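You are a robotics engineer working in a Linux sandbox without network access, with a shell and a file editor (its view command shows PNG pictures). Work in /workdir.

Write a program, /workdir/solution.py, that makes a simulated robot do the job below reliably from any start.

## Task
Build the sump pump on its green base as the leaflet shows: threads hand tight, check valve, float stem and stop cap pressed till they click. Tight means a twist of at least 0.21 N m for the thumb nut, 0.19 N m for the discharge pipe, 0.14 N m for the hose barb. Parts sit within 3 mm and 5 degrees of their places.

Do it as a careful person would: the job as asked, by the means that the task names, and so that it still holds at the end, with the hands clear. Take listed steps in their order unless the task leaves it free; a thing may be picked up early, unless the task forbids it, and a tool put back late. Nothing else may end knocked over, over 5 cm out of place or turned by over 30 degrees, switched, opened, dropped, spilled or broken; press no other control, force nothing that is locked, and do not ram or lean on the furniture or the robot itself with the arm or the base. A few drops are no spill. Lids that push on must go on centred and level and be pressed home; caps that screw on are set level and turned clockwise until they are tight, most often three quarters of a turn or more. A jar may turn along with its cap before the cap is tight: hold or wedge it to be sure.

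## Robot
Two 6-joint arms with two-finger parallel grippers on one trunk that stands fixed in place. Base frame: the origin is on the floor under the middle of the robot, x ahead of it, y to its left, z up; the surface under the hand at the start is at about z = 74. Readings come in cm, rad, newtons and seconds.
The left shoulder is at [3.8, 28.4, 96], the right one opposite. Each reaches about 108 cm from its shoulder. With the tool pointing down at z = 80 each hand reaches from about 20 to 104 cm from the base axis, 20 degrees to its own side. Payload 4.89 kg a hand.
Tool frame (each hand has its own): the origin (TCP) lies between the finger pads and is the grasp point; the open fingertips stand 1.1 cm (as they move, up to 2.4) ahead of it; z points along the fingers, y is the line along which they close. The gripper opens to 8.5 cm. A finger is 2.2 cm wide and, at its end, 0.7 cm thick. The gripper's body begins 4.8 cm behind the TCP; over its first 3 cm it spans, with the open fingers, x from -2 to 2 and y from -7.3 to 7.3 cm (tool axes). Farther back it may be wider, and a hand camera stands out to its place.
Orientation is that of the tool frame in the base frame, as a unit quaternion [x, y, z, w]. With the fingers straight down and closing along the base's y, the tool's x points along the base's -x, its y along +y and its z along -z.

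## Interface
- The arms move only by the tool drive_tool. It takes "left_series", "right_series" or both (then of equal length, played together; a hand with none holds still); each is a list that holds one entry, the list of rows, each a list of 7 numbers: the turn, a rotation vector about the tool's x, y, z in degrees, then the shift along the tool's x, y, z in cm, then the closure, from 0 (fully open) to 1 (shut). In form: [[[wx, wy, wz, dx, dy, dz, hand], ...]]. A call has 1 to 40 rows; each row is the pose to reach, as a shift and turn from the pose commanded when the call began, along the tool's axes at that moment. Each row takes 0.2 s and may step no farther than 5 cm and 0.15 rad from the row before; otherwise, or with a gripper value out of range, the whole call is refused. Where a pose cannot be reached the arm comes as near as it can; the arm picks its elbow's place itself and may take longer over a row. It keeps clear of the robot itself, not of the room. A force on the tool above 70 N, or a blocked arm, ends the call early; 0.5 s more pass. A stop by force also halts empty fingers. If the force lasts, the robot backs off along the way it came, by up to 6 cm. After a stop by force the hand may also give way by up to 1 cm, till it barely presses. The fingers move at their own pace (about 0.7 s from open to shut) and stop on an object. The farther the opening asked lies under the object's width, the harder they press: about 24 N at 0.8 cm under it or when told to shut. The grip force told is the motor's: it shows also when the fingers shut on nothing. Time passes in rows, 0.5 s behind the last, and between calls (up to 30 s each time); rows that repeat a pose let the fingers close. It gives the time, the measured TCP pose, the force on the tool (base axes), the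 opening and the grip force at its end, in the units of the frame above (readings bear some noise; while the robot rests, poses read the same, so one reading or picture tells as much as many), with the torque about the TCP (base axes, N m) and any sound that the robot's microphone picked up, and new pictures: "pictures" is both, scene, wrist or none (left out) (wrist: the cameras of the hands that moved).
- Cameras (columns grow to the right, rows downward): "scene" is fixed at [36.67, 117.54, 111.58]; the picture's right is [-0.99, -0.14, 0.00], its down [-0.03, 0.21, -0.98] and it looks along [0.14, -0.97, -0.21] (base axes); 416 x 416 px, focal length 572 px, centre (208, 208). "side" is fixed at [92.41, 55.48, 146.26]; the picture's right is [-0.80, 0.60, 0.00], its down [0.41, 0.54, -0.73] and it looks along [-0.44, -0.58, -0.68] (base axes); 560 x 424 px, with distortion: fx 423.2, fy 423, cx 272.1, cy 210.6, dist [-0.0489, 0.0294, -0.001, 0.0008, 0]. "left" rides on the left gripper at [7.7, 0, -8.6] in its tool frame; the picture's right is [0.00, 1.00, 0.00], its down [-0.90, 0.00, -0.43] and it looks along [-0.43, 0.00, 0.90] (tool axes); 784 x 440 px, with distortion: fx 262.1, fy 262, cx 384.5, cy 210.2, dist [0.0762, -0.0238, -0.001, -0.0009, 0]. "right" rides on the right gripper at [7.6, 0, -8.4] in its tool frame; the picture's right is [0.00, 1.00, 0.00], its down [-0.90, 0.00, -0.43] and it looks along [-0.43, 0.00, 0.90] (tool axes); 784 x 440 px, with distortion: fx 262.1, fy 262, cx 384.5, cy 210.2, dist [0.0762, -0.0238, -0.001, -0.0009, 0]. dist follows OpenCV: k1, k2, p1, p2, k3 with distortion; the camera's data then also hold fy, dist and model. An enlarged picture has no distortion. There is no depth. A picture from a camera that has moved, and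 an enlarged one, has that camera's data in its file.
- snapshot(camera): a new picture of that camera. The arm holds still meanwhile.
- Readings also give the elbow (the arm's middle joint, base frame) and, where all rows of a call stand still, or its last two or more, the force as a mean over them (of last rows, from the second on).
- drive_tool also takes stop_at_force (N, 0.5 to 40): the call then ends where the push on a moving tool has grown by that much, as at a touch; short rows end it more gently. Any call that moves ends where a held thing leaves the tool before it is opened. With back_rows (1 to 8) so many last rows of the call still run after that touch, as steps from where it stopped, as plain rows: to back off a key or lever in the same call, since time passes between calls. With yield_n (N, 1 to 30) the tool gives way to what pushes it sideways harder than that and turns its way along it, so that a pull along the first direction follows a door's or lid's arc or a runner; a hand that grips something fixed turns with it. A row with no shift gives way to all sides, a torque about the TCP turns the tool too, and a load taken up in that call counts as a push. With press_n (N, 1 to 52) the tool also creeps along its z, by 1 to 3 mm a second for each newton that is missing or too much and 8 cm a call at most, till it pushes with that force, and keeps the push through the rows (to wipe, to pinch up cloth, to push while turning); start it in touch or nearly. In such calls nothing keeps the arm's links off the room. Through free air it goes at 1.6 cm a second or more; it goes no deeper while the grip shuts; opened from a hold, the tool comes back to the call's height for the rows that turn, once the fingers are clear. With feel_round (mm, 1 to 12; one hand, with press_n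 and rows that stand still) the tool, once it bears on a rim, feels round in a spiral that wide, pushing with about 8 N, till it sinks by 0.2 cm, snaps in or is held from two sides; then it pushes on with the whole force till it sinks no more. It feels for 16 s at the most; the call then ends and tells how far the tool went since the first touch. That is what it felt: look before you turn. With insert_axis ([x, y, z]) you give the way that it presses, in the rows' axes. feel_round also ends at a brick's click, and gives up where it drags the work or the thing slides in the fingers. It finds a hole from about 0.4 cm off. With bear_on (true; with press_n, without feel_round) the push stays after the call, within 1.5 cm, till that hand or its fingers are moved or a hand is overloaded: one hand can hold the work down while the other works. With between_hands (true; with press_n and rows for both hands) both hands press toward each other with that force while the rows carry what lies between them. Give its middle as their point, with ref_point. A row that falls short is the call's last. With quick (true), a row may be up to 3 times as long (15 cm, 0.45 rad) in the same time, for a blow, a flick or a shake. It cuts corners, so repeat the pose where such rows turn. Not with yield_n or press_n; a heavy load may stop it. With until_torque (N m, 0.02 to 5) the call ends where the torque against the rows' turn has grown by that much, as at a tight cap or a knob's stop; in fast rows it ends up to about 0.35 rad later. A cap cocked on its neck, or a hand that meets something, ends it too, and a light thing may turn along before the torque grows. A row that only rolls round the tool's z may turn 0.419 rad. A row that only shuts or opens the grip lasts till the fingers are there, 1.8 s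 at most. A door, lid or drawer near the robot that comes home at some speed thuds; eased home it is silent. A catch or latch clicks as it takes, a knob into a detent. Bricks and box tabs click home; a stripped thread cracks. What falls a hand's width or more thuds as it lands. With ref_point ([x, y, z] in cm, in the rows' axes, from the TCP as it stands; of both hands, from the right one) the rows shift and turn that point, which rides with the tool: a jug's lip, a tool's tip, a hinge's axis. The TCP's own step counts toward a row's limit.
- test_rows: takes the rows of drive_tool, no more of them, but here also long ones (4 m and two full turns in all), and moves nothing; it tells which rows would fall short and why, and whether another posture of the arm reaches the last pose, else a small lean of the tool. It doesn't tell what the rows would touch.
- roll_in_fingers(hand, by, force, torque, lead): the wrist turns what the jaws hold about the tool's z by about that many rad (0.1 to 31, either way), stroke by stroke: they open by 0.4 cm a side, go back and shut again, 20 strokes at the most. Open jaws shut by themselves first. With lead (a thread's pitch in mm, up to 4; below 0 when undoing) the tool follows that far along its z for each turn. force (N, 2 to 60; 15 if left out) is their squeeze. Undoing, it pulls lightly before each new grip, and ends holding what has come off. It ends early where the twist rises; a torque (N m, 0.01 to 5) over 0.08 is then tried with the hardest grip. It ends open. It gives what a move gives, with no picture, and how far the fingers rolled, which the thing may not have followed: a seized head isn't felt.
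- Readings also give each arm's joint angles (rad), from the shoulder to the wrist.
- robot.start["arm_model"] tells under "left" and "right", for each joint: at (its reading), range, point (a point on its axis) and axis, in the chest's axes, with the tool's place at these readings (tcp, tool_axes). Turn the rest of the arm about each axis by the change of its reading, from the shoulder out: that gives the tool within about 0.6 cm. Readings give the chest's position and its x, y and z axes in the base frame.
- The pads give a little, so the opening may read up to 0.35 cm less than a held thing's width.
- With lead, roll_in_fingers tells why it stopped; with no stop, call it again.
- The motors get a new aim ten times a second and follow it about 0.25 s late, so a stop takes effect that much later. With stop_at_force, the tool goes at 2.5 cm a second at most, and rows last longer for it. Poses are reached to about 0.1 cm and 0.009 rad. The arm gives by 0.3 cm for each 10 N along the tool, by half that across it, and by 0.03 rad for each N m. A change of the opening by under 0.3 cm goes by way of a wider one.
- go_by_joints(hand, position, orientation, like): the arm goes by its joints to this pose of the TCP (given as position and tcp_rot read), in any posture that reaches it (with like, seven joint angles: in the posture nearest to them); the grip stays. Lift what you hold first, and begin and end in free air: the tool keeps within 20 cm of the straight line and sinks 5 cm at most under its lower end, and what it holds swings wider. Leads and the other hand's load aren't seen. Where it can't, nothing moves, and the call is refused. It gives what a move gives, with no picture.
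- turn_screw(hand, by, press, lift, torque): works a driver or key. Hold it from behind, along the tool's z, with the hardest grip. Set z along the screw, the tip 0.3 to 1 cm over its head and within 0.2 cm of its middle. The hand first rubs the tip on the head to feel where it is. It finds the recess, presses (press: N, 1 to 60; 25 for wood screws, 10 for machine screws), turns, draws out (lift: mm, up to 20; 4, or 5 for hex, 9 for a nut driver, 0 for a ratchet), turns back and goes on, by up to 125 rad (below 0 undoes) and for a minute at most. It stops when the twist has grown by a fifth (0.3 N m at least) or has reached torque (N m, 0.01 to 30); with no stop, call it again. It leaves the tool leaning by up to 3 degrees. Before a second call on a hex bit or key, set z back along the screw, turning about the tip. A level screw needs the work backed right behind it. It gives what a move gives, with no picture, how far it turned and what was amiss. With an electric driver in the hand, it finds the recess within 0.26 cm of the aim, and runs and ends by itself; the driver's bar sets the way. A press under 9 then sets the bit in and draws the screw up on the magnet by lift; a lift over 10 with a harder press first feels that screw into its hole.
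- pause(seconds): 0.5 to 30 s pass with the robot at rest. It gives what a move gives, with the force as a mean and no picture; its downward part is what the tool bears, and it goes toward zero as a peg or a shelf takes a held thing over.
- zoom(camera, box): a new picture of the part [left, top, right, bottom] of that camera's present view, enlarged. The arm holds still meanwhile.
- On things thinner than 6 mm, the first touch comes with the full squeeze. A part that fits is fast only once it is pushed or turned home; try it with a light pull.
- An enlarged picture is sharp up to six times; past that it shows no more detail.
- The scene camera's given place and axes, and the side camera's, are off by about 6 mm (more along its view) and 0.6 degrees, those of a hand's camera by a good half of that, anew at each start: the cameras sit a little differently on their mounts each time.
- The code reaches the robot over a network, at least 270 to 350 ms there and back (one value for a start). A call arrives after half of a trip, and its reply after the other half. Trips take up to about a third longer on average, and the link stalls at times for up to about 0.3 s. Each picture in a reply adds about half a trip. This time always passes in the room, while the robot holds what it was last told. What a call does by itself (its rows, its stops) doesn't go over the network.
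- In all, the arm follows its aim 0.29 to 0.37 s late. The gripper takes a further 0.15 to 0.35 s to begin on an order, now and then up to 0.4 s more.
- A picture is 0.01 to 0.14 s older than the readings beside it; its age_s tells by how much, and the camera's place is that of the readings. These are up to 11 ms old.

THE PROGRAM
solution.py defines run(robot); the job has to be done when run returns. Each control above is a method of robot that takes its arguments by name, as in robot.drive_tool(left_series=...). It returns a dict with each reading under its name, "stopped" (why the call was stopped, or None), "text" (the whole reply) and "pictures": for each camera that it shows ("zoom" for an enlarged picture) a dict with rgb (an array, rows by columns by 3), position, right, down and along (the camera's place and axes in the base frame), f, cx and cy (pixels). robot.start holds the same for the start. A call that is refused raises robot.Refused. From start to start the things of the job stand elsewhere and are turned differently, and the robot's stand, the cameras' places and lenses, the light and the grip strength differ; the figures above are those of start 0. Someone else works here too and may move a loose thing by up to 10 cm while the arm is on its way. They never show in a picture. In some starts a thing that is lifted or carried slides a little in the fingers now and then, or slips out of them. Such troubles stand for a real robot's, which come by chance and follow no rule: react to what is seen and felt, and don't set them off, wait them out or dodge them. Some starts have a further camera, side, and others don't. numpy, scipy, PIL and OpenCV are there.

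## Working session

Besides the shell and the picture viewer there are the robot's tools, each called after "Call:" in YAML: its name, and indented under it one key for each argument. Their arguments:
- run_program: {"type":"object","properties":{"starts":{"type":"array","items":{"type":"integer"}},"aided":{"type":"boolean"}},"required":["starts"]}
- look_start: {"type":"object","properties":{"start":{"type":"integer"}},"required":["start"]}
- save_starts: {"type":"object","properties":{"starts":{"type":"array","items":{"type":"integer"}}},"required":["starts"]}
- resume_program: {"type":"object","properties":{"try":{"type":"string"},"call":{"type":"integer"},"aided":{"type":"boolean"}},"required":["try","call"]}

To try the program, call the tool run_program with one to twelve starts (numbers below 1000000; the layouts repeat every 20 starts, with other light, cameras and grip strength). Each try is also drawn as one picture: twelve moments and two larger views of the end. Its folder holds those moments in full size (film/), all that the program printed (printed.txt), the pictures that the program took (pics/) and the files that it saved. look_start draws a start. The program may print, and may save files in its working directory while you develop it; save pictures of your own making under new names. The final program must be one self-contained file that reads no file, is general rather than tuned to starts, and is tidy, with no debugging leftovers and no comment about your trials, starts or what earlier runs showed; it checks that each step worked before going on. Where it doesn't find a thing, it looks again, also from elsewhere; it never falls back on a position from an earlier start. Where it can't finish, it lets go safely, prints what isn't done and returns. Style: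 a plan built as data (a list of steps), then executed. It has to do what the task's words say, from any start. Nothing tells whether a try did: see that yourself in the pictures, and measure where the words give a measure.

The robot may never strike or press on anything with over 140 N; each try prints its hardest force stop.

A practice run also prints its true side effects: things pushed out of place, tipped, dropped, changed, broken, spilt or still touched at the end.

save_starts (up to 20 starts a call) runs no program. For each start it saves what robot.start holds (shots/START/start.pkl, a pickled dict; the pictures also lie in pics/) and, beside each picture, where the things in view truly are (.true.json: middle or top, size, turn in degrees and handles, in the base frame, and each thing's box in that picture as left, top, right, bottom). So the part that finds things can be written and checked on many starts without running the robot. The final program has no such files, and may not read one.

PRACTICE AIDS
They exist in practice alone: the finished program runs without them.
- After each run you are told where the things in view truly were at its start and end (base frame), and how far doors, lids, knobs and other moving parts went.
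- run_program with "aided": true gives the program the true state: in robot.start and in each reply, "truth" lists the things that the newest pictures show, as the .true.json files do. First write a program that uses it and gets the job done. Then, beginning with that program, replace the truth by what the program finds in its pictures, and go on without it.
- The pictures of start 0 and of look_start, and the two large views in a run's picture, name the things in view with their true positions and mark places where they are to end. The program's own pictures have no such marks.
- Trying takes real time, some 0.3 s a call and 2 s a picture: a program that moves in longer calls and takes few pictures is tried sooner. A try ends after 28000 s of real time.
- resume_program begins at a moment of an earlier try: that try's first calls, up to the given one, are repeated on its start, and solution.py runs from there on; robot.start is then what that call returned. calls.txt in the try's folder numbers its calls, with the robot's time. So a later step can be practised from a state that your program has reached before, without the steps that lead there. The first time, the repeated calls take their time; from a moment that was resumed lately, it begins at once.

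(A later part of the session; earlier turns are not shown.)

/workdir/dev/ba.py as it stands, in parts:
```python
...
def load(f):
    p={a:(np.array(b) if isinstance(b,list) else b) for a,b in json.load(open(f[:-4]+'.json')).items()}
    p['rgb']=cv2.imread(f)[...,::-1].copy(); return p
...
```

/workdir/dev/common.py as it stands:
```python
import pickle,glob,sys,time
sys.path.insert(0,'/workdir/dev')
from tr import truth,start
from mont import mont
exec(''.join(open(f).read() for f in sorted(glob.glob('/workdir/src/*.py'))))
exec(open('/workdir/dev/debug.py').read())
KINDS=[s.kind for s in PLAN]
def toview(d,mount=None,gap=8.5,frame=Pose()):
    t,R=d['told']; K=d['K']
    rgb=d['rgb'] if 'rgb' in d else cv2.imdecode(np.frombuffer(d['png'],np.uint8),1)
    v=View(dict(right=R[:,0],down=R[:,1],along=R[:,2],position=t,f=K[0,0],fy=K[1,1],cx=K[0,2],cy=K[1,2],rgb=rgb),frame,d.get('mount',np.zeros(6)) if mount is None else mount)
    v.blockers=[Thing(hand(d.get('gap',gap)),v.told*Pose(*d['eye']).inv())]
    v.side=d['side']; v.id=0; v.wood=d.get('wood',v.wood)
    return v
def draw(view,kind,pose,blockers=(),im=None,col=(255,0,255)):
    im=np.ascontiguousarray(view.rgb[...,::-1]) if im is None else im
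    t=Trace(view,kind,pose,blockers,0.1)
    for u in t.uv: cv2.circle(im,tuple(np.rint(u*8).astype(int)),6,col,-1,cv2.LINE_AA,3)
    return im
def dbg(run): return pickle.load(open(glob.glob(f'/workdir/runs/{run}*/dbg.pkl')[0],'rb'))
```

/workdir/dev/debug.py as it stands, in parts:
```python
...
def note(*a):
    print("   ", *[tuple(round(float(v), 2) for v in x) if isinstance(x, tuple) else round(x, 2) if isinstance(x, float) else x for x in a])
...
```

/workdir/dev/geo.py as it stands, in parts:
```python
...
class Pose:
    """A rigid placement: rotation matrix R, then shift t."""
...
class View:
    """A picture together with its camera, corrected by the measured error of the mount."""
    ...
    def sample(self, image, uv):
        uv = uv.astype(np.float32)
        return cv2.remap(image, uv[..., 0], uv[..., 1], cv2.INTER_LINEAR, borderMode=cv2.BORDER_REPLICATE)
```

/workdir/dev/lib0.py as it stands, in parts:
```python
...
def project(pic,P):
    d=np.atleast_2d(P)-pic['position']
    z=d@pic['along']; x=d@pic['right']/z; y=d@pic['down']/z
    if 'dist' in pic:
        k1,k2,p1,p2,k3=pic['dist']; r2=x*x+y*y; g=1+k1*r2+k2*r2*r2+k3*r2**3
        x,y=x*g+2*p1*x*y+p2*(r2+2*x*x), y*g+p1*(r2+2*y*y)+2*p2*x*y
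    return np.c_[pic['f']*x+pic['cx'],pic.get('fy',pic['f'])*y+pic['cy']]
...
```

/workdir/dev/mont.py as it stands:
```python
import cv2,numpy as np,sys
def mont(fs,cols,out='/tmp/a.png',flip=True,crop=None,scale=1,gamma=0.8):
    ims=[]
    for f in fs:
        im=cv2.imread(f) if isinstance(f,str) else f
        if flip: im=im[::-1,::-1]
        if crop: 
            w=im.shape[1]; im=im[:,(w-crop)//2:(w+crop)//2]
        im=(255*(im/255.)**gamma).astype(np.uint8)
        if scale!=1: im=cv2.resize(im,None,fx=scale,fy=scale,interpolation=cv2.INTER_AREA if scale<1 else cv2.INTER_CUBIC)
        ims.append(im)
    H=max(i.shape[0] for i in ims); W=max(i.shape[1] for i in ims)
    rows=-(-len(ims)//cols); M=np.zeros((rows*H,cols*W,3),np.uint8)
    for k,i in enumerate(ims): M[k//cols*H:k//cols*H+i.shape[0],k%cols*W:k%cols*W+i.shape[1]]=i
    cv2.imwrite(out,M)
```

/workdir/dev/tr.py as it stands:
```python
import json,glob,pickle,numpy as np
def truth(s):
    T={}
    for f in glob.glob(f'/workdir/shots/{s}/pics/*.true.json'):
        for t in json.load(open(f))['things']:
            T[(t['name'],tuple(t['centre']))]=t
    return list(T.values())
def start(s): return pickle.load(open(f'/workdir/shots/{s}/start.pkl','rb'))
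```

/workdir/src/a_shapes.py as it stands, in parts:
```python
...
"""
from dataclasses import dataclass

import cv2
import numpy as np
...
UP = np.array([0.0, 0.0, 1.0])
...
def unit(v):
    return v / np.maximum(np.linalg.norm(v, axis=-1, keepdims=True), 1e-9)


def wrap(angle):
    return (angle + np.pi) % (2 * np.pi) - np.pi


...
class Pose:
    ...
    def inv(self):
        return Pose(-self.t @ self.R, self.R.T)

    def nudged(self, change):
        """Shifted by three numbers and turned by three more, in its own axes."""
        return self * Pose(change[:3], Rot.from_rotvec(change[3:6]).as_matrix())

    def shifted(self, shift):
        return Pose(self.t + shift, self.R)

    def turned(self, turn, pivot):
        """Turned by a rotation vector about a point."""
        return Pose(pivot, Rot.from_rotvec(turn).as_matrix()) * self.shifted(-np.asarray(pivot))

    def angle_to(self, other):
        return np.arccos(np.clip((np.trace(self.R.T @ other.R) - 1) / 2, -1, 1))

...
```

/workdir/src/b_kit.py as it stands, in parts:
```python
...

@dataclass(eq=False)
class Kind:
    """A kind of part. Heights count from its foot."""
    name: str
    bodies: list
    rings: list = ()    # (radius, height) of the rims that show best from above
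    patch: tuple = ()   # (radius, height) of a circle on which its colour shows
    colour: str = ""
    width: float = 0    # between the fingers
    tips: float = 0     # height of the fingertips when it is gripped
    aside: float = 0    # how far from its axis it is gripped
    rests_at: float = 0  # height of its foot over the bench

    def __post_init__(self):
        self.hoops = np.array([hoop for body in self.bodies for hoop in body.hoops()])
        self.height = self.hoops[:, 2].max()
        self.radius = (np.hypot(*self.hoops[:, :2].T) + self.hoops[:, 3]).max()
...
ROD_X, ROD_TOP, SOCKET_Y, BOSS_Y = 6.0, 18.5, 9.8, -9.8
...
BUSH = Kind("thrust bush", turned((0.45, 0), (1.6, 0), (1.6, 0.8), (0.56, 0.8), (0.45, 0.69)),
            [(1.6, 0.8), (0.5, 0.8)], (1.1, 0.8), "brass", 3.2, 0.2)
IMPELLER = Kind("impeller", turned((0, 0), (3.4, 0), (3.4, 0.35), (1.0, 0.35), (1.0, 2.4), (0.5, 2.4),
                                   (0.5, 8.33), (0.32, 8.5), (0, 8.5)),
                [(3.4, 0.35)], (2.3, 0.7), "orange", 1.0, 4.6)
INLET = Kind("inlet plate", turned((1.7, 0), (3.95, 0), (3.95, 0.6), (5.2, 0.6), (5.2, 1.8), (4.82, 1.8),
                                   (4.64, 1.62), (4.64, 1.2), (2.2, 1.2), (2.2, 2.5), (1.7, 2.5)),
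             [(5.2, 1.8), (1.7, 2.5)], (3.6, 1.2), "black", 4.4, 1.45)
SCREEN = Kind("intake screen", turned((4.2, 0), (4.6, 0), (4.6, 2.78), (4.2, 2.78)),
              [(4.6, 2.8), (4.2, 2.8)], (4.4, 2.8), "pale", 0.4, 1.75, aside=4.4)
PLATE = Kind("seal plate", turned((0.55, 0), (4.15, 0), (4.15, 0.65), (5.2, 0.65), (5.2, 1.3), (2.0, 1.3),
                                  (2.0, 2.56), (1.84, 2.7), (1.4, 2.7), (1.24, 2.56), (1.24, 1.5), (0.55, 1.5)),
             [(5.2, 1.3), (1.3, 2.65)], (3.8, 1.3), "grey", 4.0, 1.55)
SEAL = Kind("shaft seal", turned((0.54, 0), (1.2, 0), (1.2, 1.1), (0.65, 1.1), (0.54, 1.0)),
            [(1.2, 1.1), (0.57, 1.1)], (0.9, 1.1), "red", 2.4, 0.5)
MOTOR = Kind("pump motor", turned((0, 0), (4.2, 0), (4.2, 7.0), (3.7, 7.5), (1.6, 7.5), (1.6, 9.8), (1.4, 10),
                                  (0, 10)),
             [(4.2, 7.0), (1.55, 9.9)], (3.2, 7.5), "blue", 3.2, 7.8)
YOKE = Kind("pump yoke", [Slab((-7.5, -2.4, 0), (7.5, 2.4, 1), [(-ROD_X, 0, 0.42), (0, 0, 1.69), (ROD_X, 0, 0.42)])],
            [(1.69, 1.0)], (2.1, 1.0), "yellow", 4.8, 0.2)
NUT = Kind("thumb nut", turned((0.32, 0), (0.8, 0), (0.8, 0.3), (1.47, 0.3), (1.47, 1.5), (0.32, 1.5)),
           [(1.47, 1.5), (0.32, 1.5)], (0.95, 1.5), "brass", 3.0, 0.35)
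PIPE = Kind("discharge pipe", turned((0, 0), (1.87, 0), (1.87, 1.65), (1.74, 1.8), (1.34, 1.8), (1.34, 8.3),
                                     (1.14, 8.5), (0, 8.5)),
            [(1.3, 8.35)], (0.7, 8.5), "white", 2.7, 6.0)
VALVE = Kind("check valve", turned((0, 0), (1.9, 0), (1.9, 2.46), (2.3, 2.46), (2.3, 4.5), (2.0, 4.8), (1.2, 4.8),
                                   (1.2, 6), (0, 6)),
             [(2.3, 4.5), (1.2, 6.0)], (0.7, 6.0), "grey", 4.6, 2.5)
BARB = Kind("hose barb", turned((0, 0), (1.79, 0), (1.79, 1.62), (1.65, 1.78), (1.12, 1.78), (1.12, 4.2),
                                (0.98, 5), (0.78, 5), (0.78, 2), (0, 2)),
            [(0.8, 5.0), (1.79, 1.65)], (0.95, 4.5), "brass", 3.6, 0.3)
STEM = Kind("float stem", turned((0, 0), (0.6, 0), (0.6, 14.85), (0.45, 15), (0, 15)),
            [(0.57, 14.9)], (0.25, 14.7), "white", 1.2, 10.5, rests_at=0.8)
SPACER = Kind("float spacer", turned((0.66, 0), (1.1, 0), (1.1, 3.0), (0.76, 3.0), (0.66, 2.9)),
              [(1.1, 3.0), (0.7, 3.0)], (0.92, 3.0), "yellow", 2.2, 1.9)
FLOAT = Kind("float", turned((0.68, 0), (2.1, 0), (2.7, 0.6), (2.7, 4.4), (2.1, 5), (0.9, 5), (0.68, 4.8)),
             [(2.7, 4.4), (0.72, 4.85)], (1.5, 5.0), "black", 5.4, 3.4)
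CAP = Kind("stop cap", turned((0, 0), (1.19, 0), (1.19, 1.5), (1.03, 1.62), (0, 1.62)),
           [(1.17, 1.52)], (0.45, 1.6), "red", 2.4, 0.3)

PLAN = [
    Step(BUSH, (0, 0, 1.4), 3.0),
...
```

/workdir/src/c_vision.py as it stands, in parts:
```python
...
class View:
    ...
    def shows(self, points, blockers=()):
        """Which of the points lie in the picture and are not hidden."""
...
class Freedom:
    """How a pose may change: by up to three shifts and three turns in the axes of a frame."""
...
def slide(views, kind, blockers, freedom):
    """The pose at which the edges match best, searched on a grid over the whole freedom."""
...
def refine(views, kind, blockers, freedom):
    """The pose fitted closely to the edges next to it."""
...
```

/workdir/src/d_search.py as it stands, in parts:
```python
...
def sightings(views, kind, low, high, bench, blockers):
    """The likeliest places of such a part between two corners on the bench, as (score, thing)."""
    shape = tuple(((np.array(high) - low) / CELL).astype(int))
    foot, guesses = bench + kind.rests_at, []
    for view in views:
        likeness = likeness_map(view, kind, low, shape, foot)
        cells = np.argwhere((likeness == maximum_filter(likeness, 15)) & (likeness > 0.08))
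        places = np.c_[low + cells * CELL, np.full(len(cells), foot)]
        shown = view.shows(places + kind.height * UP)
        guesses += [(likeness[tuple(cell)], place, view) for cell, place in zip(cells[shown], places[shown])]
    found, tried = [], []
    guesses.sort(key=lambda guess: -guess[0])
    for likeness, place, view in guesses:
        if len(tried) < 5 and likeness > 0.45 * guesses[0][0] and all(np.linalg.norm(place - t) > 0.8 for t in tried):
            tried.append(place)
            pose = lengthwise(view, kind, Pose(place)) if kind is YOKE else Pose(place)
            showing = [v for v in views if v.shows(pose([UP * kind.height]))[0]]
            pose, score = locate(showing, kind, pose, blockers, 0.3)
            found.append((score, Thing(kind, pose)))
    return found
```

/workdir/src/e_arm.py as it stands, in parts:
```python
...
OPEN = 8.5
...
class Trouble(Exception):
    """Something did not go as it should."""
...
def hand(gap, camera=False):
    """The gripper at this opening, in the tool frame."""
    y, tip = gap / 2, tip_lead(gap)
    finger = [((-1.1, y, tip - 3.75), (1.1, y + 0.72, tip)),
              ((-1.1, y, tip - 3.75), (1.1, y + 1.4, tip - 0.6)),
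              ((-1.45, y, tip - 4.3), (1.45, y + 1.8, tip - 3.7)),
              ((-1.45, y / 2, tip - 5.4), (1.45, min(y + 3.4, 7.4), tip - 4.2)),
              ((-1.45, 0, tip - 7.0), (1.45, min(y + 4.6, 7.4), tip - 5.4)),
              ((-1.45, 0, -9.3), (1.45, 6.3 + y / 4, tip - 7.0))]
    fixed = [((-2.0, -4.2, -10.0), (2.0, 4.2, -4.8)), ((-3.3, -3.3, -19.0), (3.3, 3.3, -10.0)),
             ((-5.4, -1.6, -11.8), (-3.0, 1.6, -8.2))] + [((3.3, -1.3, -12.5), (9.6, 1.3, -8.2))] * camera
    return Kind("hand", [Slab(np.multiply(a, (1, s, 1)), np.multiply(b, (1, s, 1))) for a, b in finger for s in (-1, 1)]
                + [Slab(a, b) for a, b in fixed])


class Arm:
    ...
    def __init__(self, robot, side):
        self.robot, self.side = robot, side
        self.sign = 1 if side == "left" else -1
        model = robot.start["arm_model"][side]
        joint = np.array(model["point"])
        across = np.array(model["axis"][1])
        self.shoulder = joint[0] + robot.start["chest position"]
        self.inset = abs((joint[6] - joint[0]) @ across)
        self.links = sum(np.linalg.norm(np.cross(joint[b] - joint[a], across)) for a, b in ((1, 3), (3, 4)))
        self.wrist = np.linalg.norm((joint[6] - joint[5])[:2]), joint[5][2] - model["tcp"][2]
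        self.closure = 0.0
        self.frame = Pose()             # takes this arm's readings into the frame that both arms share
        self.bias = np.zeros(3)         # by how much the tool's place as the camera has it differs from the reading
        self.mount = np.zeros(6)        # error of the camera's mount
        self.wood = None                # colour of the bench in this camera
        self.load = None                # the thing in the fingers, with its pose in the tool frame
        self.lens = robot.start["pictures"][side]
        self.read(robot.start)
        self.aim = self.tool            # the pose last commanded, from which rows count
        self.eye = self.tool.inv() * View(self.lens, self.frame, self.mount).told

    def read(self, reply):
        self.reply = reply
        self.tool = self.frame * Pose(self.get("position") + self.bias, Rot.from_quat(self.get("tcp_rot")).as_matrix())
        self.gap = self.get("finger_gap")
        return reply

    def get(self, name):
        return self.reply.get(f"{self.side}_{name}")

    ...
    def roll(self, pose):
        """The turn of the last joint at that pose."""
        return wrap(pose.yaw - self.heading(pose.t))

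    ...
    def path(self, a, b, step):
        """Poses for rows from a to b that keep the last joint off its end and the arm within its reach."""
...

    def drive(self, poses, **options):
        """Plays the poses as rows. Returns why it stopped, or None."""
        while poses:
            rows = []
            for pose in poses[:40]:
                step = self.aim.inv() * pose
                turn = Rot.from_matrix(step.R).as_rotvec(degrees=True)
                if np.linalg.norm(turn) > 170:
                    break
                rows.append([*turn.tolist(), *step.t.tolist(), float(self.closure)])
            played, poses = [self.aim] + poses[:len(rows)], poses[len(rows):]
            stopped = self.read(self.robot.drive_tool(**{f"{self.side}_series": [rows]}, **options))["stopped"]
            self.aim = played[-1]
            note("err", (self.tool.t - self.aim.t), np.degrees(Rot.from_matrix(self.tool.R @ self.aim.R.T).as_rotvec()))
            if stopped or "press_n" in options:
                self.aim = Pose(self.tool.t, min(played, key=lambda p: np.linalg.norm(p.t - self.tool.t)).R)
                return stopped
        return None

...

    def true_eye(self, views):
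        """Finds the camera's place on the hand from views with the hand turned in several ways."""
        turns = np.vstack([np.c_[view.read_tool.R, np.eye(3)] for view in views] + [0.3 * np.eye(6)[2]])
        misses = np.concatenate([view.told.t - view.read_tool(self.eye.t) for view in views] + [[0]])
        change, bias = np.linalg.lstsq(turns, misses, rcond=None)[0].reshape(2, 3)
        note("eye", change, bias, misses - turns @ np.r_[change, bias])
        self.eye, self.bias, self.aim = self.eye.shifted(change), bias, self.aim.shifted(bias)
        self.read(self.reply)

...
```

View /tmp/a.png

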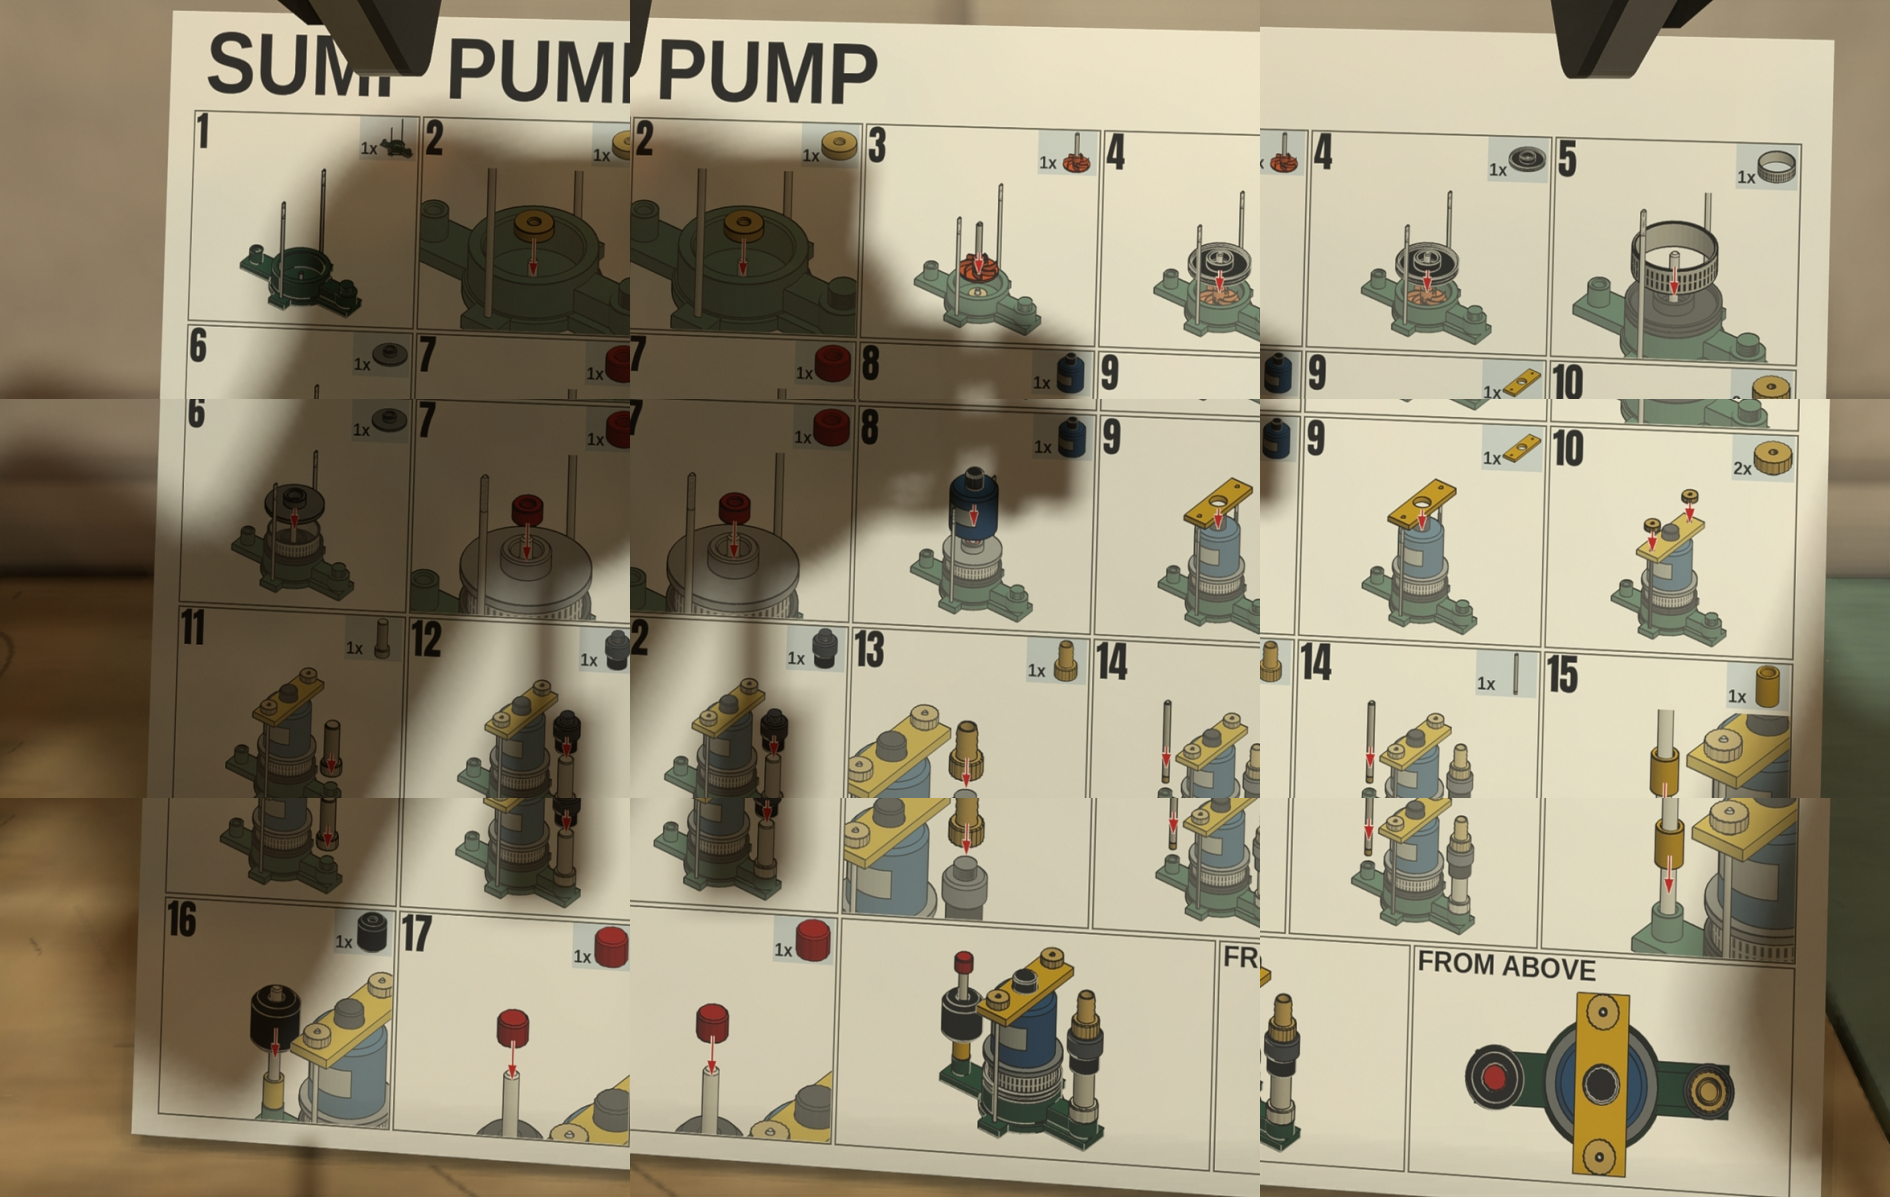

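```bash
cd /workdir; cat > /tmp/lab.py <<'E'
exec(open('/workdir/dev/common.py').read())
import json
out=[]
for f in ['runs/005_start0/z_c_pumpmotor','runs/005_start0/z_d_pumpmotor','runs/008_start0/z_P2_pumpmotor','runs/008_start0/z_P3_pumpmotor','runs/009_start0/z_P2_pumpmotor','runs/009_start0/z_P3_pumpmotor']:
    p=json.load(open(f+'.json')); p['rgb']=cv2.imread(f+'.png')[...,::-1].copy()
    v=View(p,Pose(),np.zeros(6))
    pose=Pose((49.9,-13.0,74.0))
    pose=slide([v],MOTOR,[],Freedom(pose,(0.8,0.8,0,0,0,0),v.camera)); pose=refine([v],MOTOR,[],Freedom(pose,(0.5,0.5,0.3,0,0,0)))
    az=np.radians(np.arange(0,360,0.5)); z=np.arange(7,0,-0.04)
    P=np.stack([4.2*np.cos(az)+0*z[:,None],4.2*np.sin(az)+0*z[:,None],z[:,None]+0*az],-1)
    im=np.exp(v.sample(v.project(pose(P))))-15
    facing=(np.c_[np.cos(az),np.sin(az)]@(v.camera.t-pose.t)[:2])>4.4
    im[:,~facing]=0
    print(f,v.camera.t-pose.t)
    out.append(im[...,::-1].astype(np.uint8))
cv2.imwrite('/tmp/a.png',np.vstack(out))
E
python /tmp/lab.py
```

```text
runs/005_start0/z_c_pumpmotor [-12.6   -2.35  27.49]
runs/005_start0/z_d_pumpmotor [-11.73   4.46  31.74]
runs/008_start0/z_P2_pumpmotor [-8.8  -7.85 17.12]
runs/008_start0/z_P3_pumpmotor [-18.92 -19.81  27.42]
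runs/009_start0/z_P2_pumpmotor [ 0.91 24.13 22.13]
runs/009_start0/z_P3_pumpmotor [-26.15   3.8   23.83]
```

View /tmp/a.png

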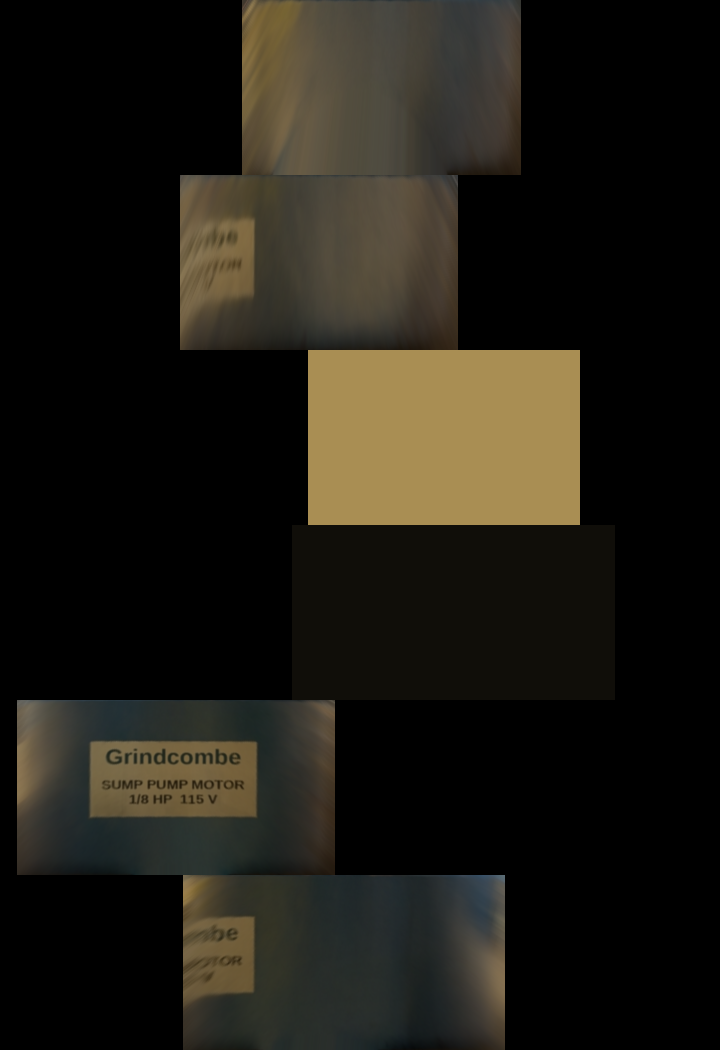

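```bash
cd /workdir; python - <<'E'
import re
def sub(path, old, new, count=1):
    s=open(path).read(); assert old in s, (path, old[:60]); open(path,'w').write(s.replace(old,new,count))
def between(path, a, b, new):
    s=open(path).read(); i=s.index(a); j=s.index(b,i) if b else len(s); open(path,'w').write(s[:i]+new+s[j:])

# ---- kit
K='src/b_kit.py'
between(K,'@dataclass(eq=False)\nclass Step','def turned(','''@dataclass(eq=False)
class Step:
    """One thing to do with one part. Places are those of its foot, in the frame of the base."""
    how: str                # set, click or screw bring the part; face and tighten turn it in its place
    kind: Kind
    at: tuple
    entry: float = 0        # height of its foot when it first meets the work
    onto: Kind = None       # the part that takes it, if that is not the base with its stack
    early: float = 0        # how far above its place the fingers have to let it go
    catch: float = 0        # how far above its place its thread or its catch begins
    pitch: float = 0        # of its thread
    torque: float = 0       # N m that count as tight
    turns: float = 0        # so many turns only, where it is to be tightened later


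''')
between(K,'PLAN = [',None,'''# The yoke rocks on the motor, so the first nut only runs down to it until the second one is on.
PLAN = [
    Step("set", BUSH, (0, 0, 1.4), entry=3.0),
    Step("set", IMPELLER, (0, 0, 2.2), entry=4.2),
    Step("set", INLET, (0, 0, 3.6), entry=4.2),
    Step("set", SCREEN, (0, 0, 4.8), entry=5.4),
    Step("set", PLATE, (0, 0, 7.0), entry=10.7),
    Step("set", SEAL, (0, 0, 8.3), entry=10.7, early=1.0),
    Step("set", MOTOR, (0, 0, 8.3), entry=10.7),
    Step("face", MOTOR, (0, 0, 8.3)),
    Step("set", YOKE, (0, 0, 15.8), entry=ROD_TOP),
    Step("screw", NUT, (-ROD_X, 0, 16.8), entry=ROD_TOP, catch=0.57, pitch=0.1, torque=0.21, turns=5.2),
    Step("screw", NUT, (ROD_X, 0, 16.8), entry=ROD_TOP, catch=0.57, pitch=0.1, torque=0.21),
    Step("tighten", NUT, (-ROD_X, 0, 16.8), pitch=0.1, torque=0.21),
    Step("screw", PIPE, (0, BOSS_Y, 3.43), entry=4.56, catch=0.6, pitch=0.2, torque=0.19),
    Step("click", VALVE, (0, BOSS_Y, 9.9), entry=11.95, onto=PIPE, catch=0.6),
    Step("screw", BARB, (0, BOSS_Y, 14.7), entry=15.9, onto=VALVE, catch=0.7, pitch=0.2, torque=0.14),
    Step("click", STEM, (0, SOCKET_Y, 1.4), entry=3.4, catch=0.6),
    Step("set", SPACER, (0, SOCKET_Y, 3.4), entry=16.4, onto=STEM, early=4.5),
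    Step("set", FLOAT, (0, SOCKET_Y, 6.4), entry=16.4, onto=STEM, early=0.3),
    Step("click", CAP, (0, SOCKET_Y, 15.3), entry=16.4, onto=STEM, catch=0.6),
]


''')
sub(K,'''SEAL = Kind("shaft seal", turned((0.54, 0), (1.2, 0), (1.2, 1.1), (0.65, 1.1), (0.54, 1.0)),
            [(1.2, 1.1), (0.57, 1.1)], (0.9, 1.1), "red", 2.4, 0.5)''','''SEAL = Kind("shaft seal", turned((0.54, 0), (1.2, 0), (1.2, 1.2), (0.65, 1.2), (0.54, 1.1)),
            [(1.2, 1.2), (0.57, 1.2)], (0.9, 1.2), "red", 2.4, 0.5)''')

# ---- search
S='src/d_search.py'
sub(S,"shown = view.shows(places + kind.height * UP)","shown = view.shows(places + top)")
sub(S,"foot, guesses = bench + kind.rests_at, []","foot, top, guesses = bench + kind.rests_at, kind.rings[0][1] * UP, []")
sub(S,"showing = [v for v in views if v.shows(pose([UP * kind.height]))[0]]","showing = [v for v in views if v.shows(pose([top]))[0]]")
s=open(S).read().rstrip('\n')+'''


def label_bearing(views, motor, blockers):
    """The angle from the motor's -x to its label, which shows as a light band on the blue, or None."""
    angles = np.radians(np.arange(-180, 180))
    out = np.c_[-np.cos(angles), -np.sin(angles), 0 * angles]
    points = np.array([motor.pose(4.22 * out + z * UP) for z in (5.2, 2.5, 5.55, 2.1)])
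    evidence = np.zeros(len(angles))
    for view in views:
        band = np.array([1, 1, -1, -1]) @ view.sample(view.project(points))[..., 0] / 2
        facing = np.maximum(unit(view.camera.t - points[0]) * (out @ motor.pose.R.T), -1).sum(1).clip(0)
        evidence += facing * view.shows(points[0], blockers) * np.clip(band / 0.15 - 1, -1, 1)
    score = sum(np.roll(evidence, k) for k in range(-41, 42))
    note("label", score.max(), np.argmax(score) - 180)
    return angles[np.argmax(score)] if score.max() > 3 else None


'''
s=s.replace("facing = np.maximum(unit(view.camera.t - points[0]) * (out @ motor.pose.R.T), -1).sum(1).clip(0)","facing = (unit(view.camera.t - points[0]) * (out @ motor.pose.R.T)).sum(1).clip(0)")
open(S,'w').write(s)

# ---- arm
A='src/e_arm.py'
between(A,'    fixed = [((-2.0','    return Kind("hand"','''    fixed = [((-2.0, -4.2, -10.0), (2.0, 4.2, -4.8)), ((-5.4, -1.6, -11.8), (-3.0, 1.6, -8.2)),
             *[((-a, -b, -19.0), (a, b, -10.0)) for a, b in ((3.7, 1.4), (2.8, 2.8), (1.4, 3.7))],
             *[((3.3, -1.3, -12.5), (9.6, 1.3, -8.2))] * camera]
''')
sub(A,'''        self.closure = 0.0
''','''        self.opening = OPEN             # the gap asked of the fingers
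        self.clicked = False
''')
sub(A,'''        self.gap = self.get("finger_gap")
''','''        self.gap = self.get("finger_gap")
        self.clicked |= any(sound in str(reply.get("heard")) for sound in ("snap", "click"))
''')
between(A,'    def drive(self, poses','    def true_eye','''    def play(self, rows, **options):
        """One call; a row is a shift and a turn in the tool's axes, and a gap. Returns why it stopped, or None."""
        series = [[*np.degrees(row[3:6]).tolist(), *map(float, row[:3]), float(np.clip(1 - row[6] / OPEN, 0, 1))]
                  for row in rows]
        poses = [self.aim] + [self.aim.nudged(row) for row in rows]
        stopped = self.read(self.robot.drive_tool(**{f"{self.side}_series": [series]}, **options))["stopped"]
        self.aim = poses[-1]
        note("err", (self.tool.t - self.aim.t), np.degrees(Rot.from_matrix(self.tool.R @ self.aim.R.T).as_rotvec()))
        if "now the measured one" in self.reply["text"]:
            self.aim = self.tool
        elif stopped or "press_n" in options:
            last = Pose(self.tool.t, min(poses, key=lambda pose: np.linalg.norm(pose.t - self.tool.t)).R)
            self.aim = last.turned(wrap(self.tool.yaw - last.yaw) * UP, last.t)
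        return stopped

    def drive(self, poses, **options):
        """Plays the poses as rows. Returns why it stopped, or None."""
        stopped = None
        while poses and not stopped:
            steps = list(takewhile(lambda step: step.angle_to(Pose()) < 3, [self.aim.inv() * p for p in poses[:40]]))
            poses = poses[len(steps):]
            stopped = self.play([[*s.t, *Rot.from_matrix(s.R).as_rotvec(), self.opening] for s in steps], **options)
        return stopped

    def move(self, *goals, step=4.0, **options):
        """Goes through the goals on straight lines. Returns why it stopped, or None."""
        poses = [self.aim]
        for goal in goals:
            poses += self.path(poses[-1], goal, step)
        return self.drive(poses[1:] + poses[-1:], **options)

    def go(self, *goals, **options):
        """A move through free air, which nothing should stop. A clear miss is made good."""
        for _ in range(2):
            stopped = self.move(*goals, **options)
            if stopped:
                raise Trouble(f"the {self.side} arm was stopped: {stopped}")
            if np.linalg.norm(self.tool.t - self.aim.t) < 0.45 and self.tool.angle_to(self.aim) < 0.02:
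                break
            self.aim, goals = self.tool, goals[-1:]

    def settle(self, goal):
        """Goes slowly to a goal close by, and corrects what the fingertips or the foot of the load miss it by."""
        point = self.load.pose.t if self.load else np.zeros(3)
        self.go(goal, step=0.5)
        for share in (0.8, 0.5, 0.3):
            miss = self.tool(point) - self.aim(point)
            lean = Rot.from_matrix(self.tool.R @ self.aim.R.T).as_rotvec()
            if np.linalg.norm(miss[:2]) < 0.07 and abs(miss[2]) < 0.12 and np.linalg.norm(lean) < 0.008:
                break
            self.aim = self.aim.turned(share * lean, self.aim(point)).shifted(share * miss)
            self.go(goal)

    def spin(self, angle, shift, rate=0.4, gap=None, **options):
        """Rolls the hand about its own axis, with the fingers at that gap meanwhile. Returns why it stopped."""
        end = np.array([*(shift @ self.aim.R), 0, 0, -angle])
        shares = np.linspace(0, 1, int(abs(angle) / rate) + 2)
        rows = [[*(share * end), gap or self.opening] for share in shares[0 if gap else 1:]]
        return self.play(rows + [[*end, self.opening]], **options)

    def set_gap(self, gap):
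        self.opening = gap
        self.drive([self.aim] * 2)

''')
sub('src/a_shapes.py','from dataclasses import dataclass\n','from dataclasses import dataclass\nfrom itertools import takewhile\n')
E
grep -n "ask_gap\|closure" src/*.py dev/*.py
```

```text
src/f_job.py:191:        arm.ask_gap(kind.width + SPREAD)
dev/debug.py:34:    arms = [{**{k: v for k, v in a.__dict__.items() if k in ('side', 'sign', 'shoulder', 'inset', 'links', 'wrist', 'closure', 'mount', 'wood', 'gap', 'bias')},
```

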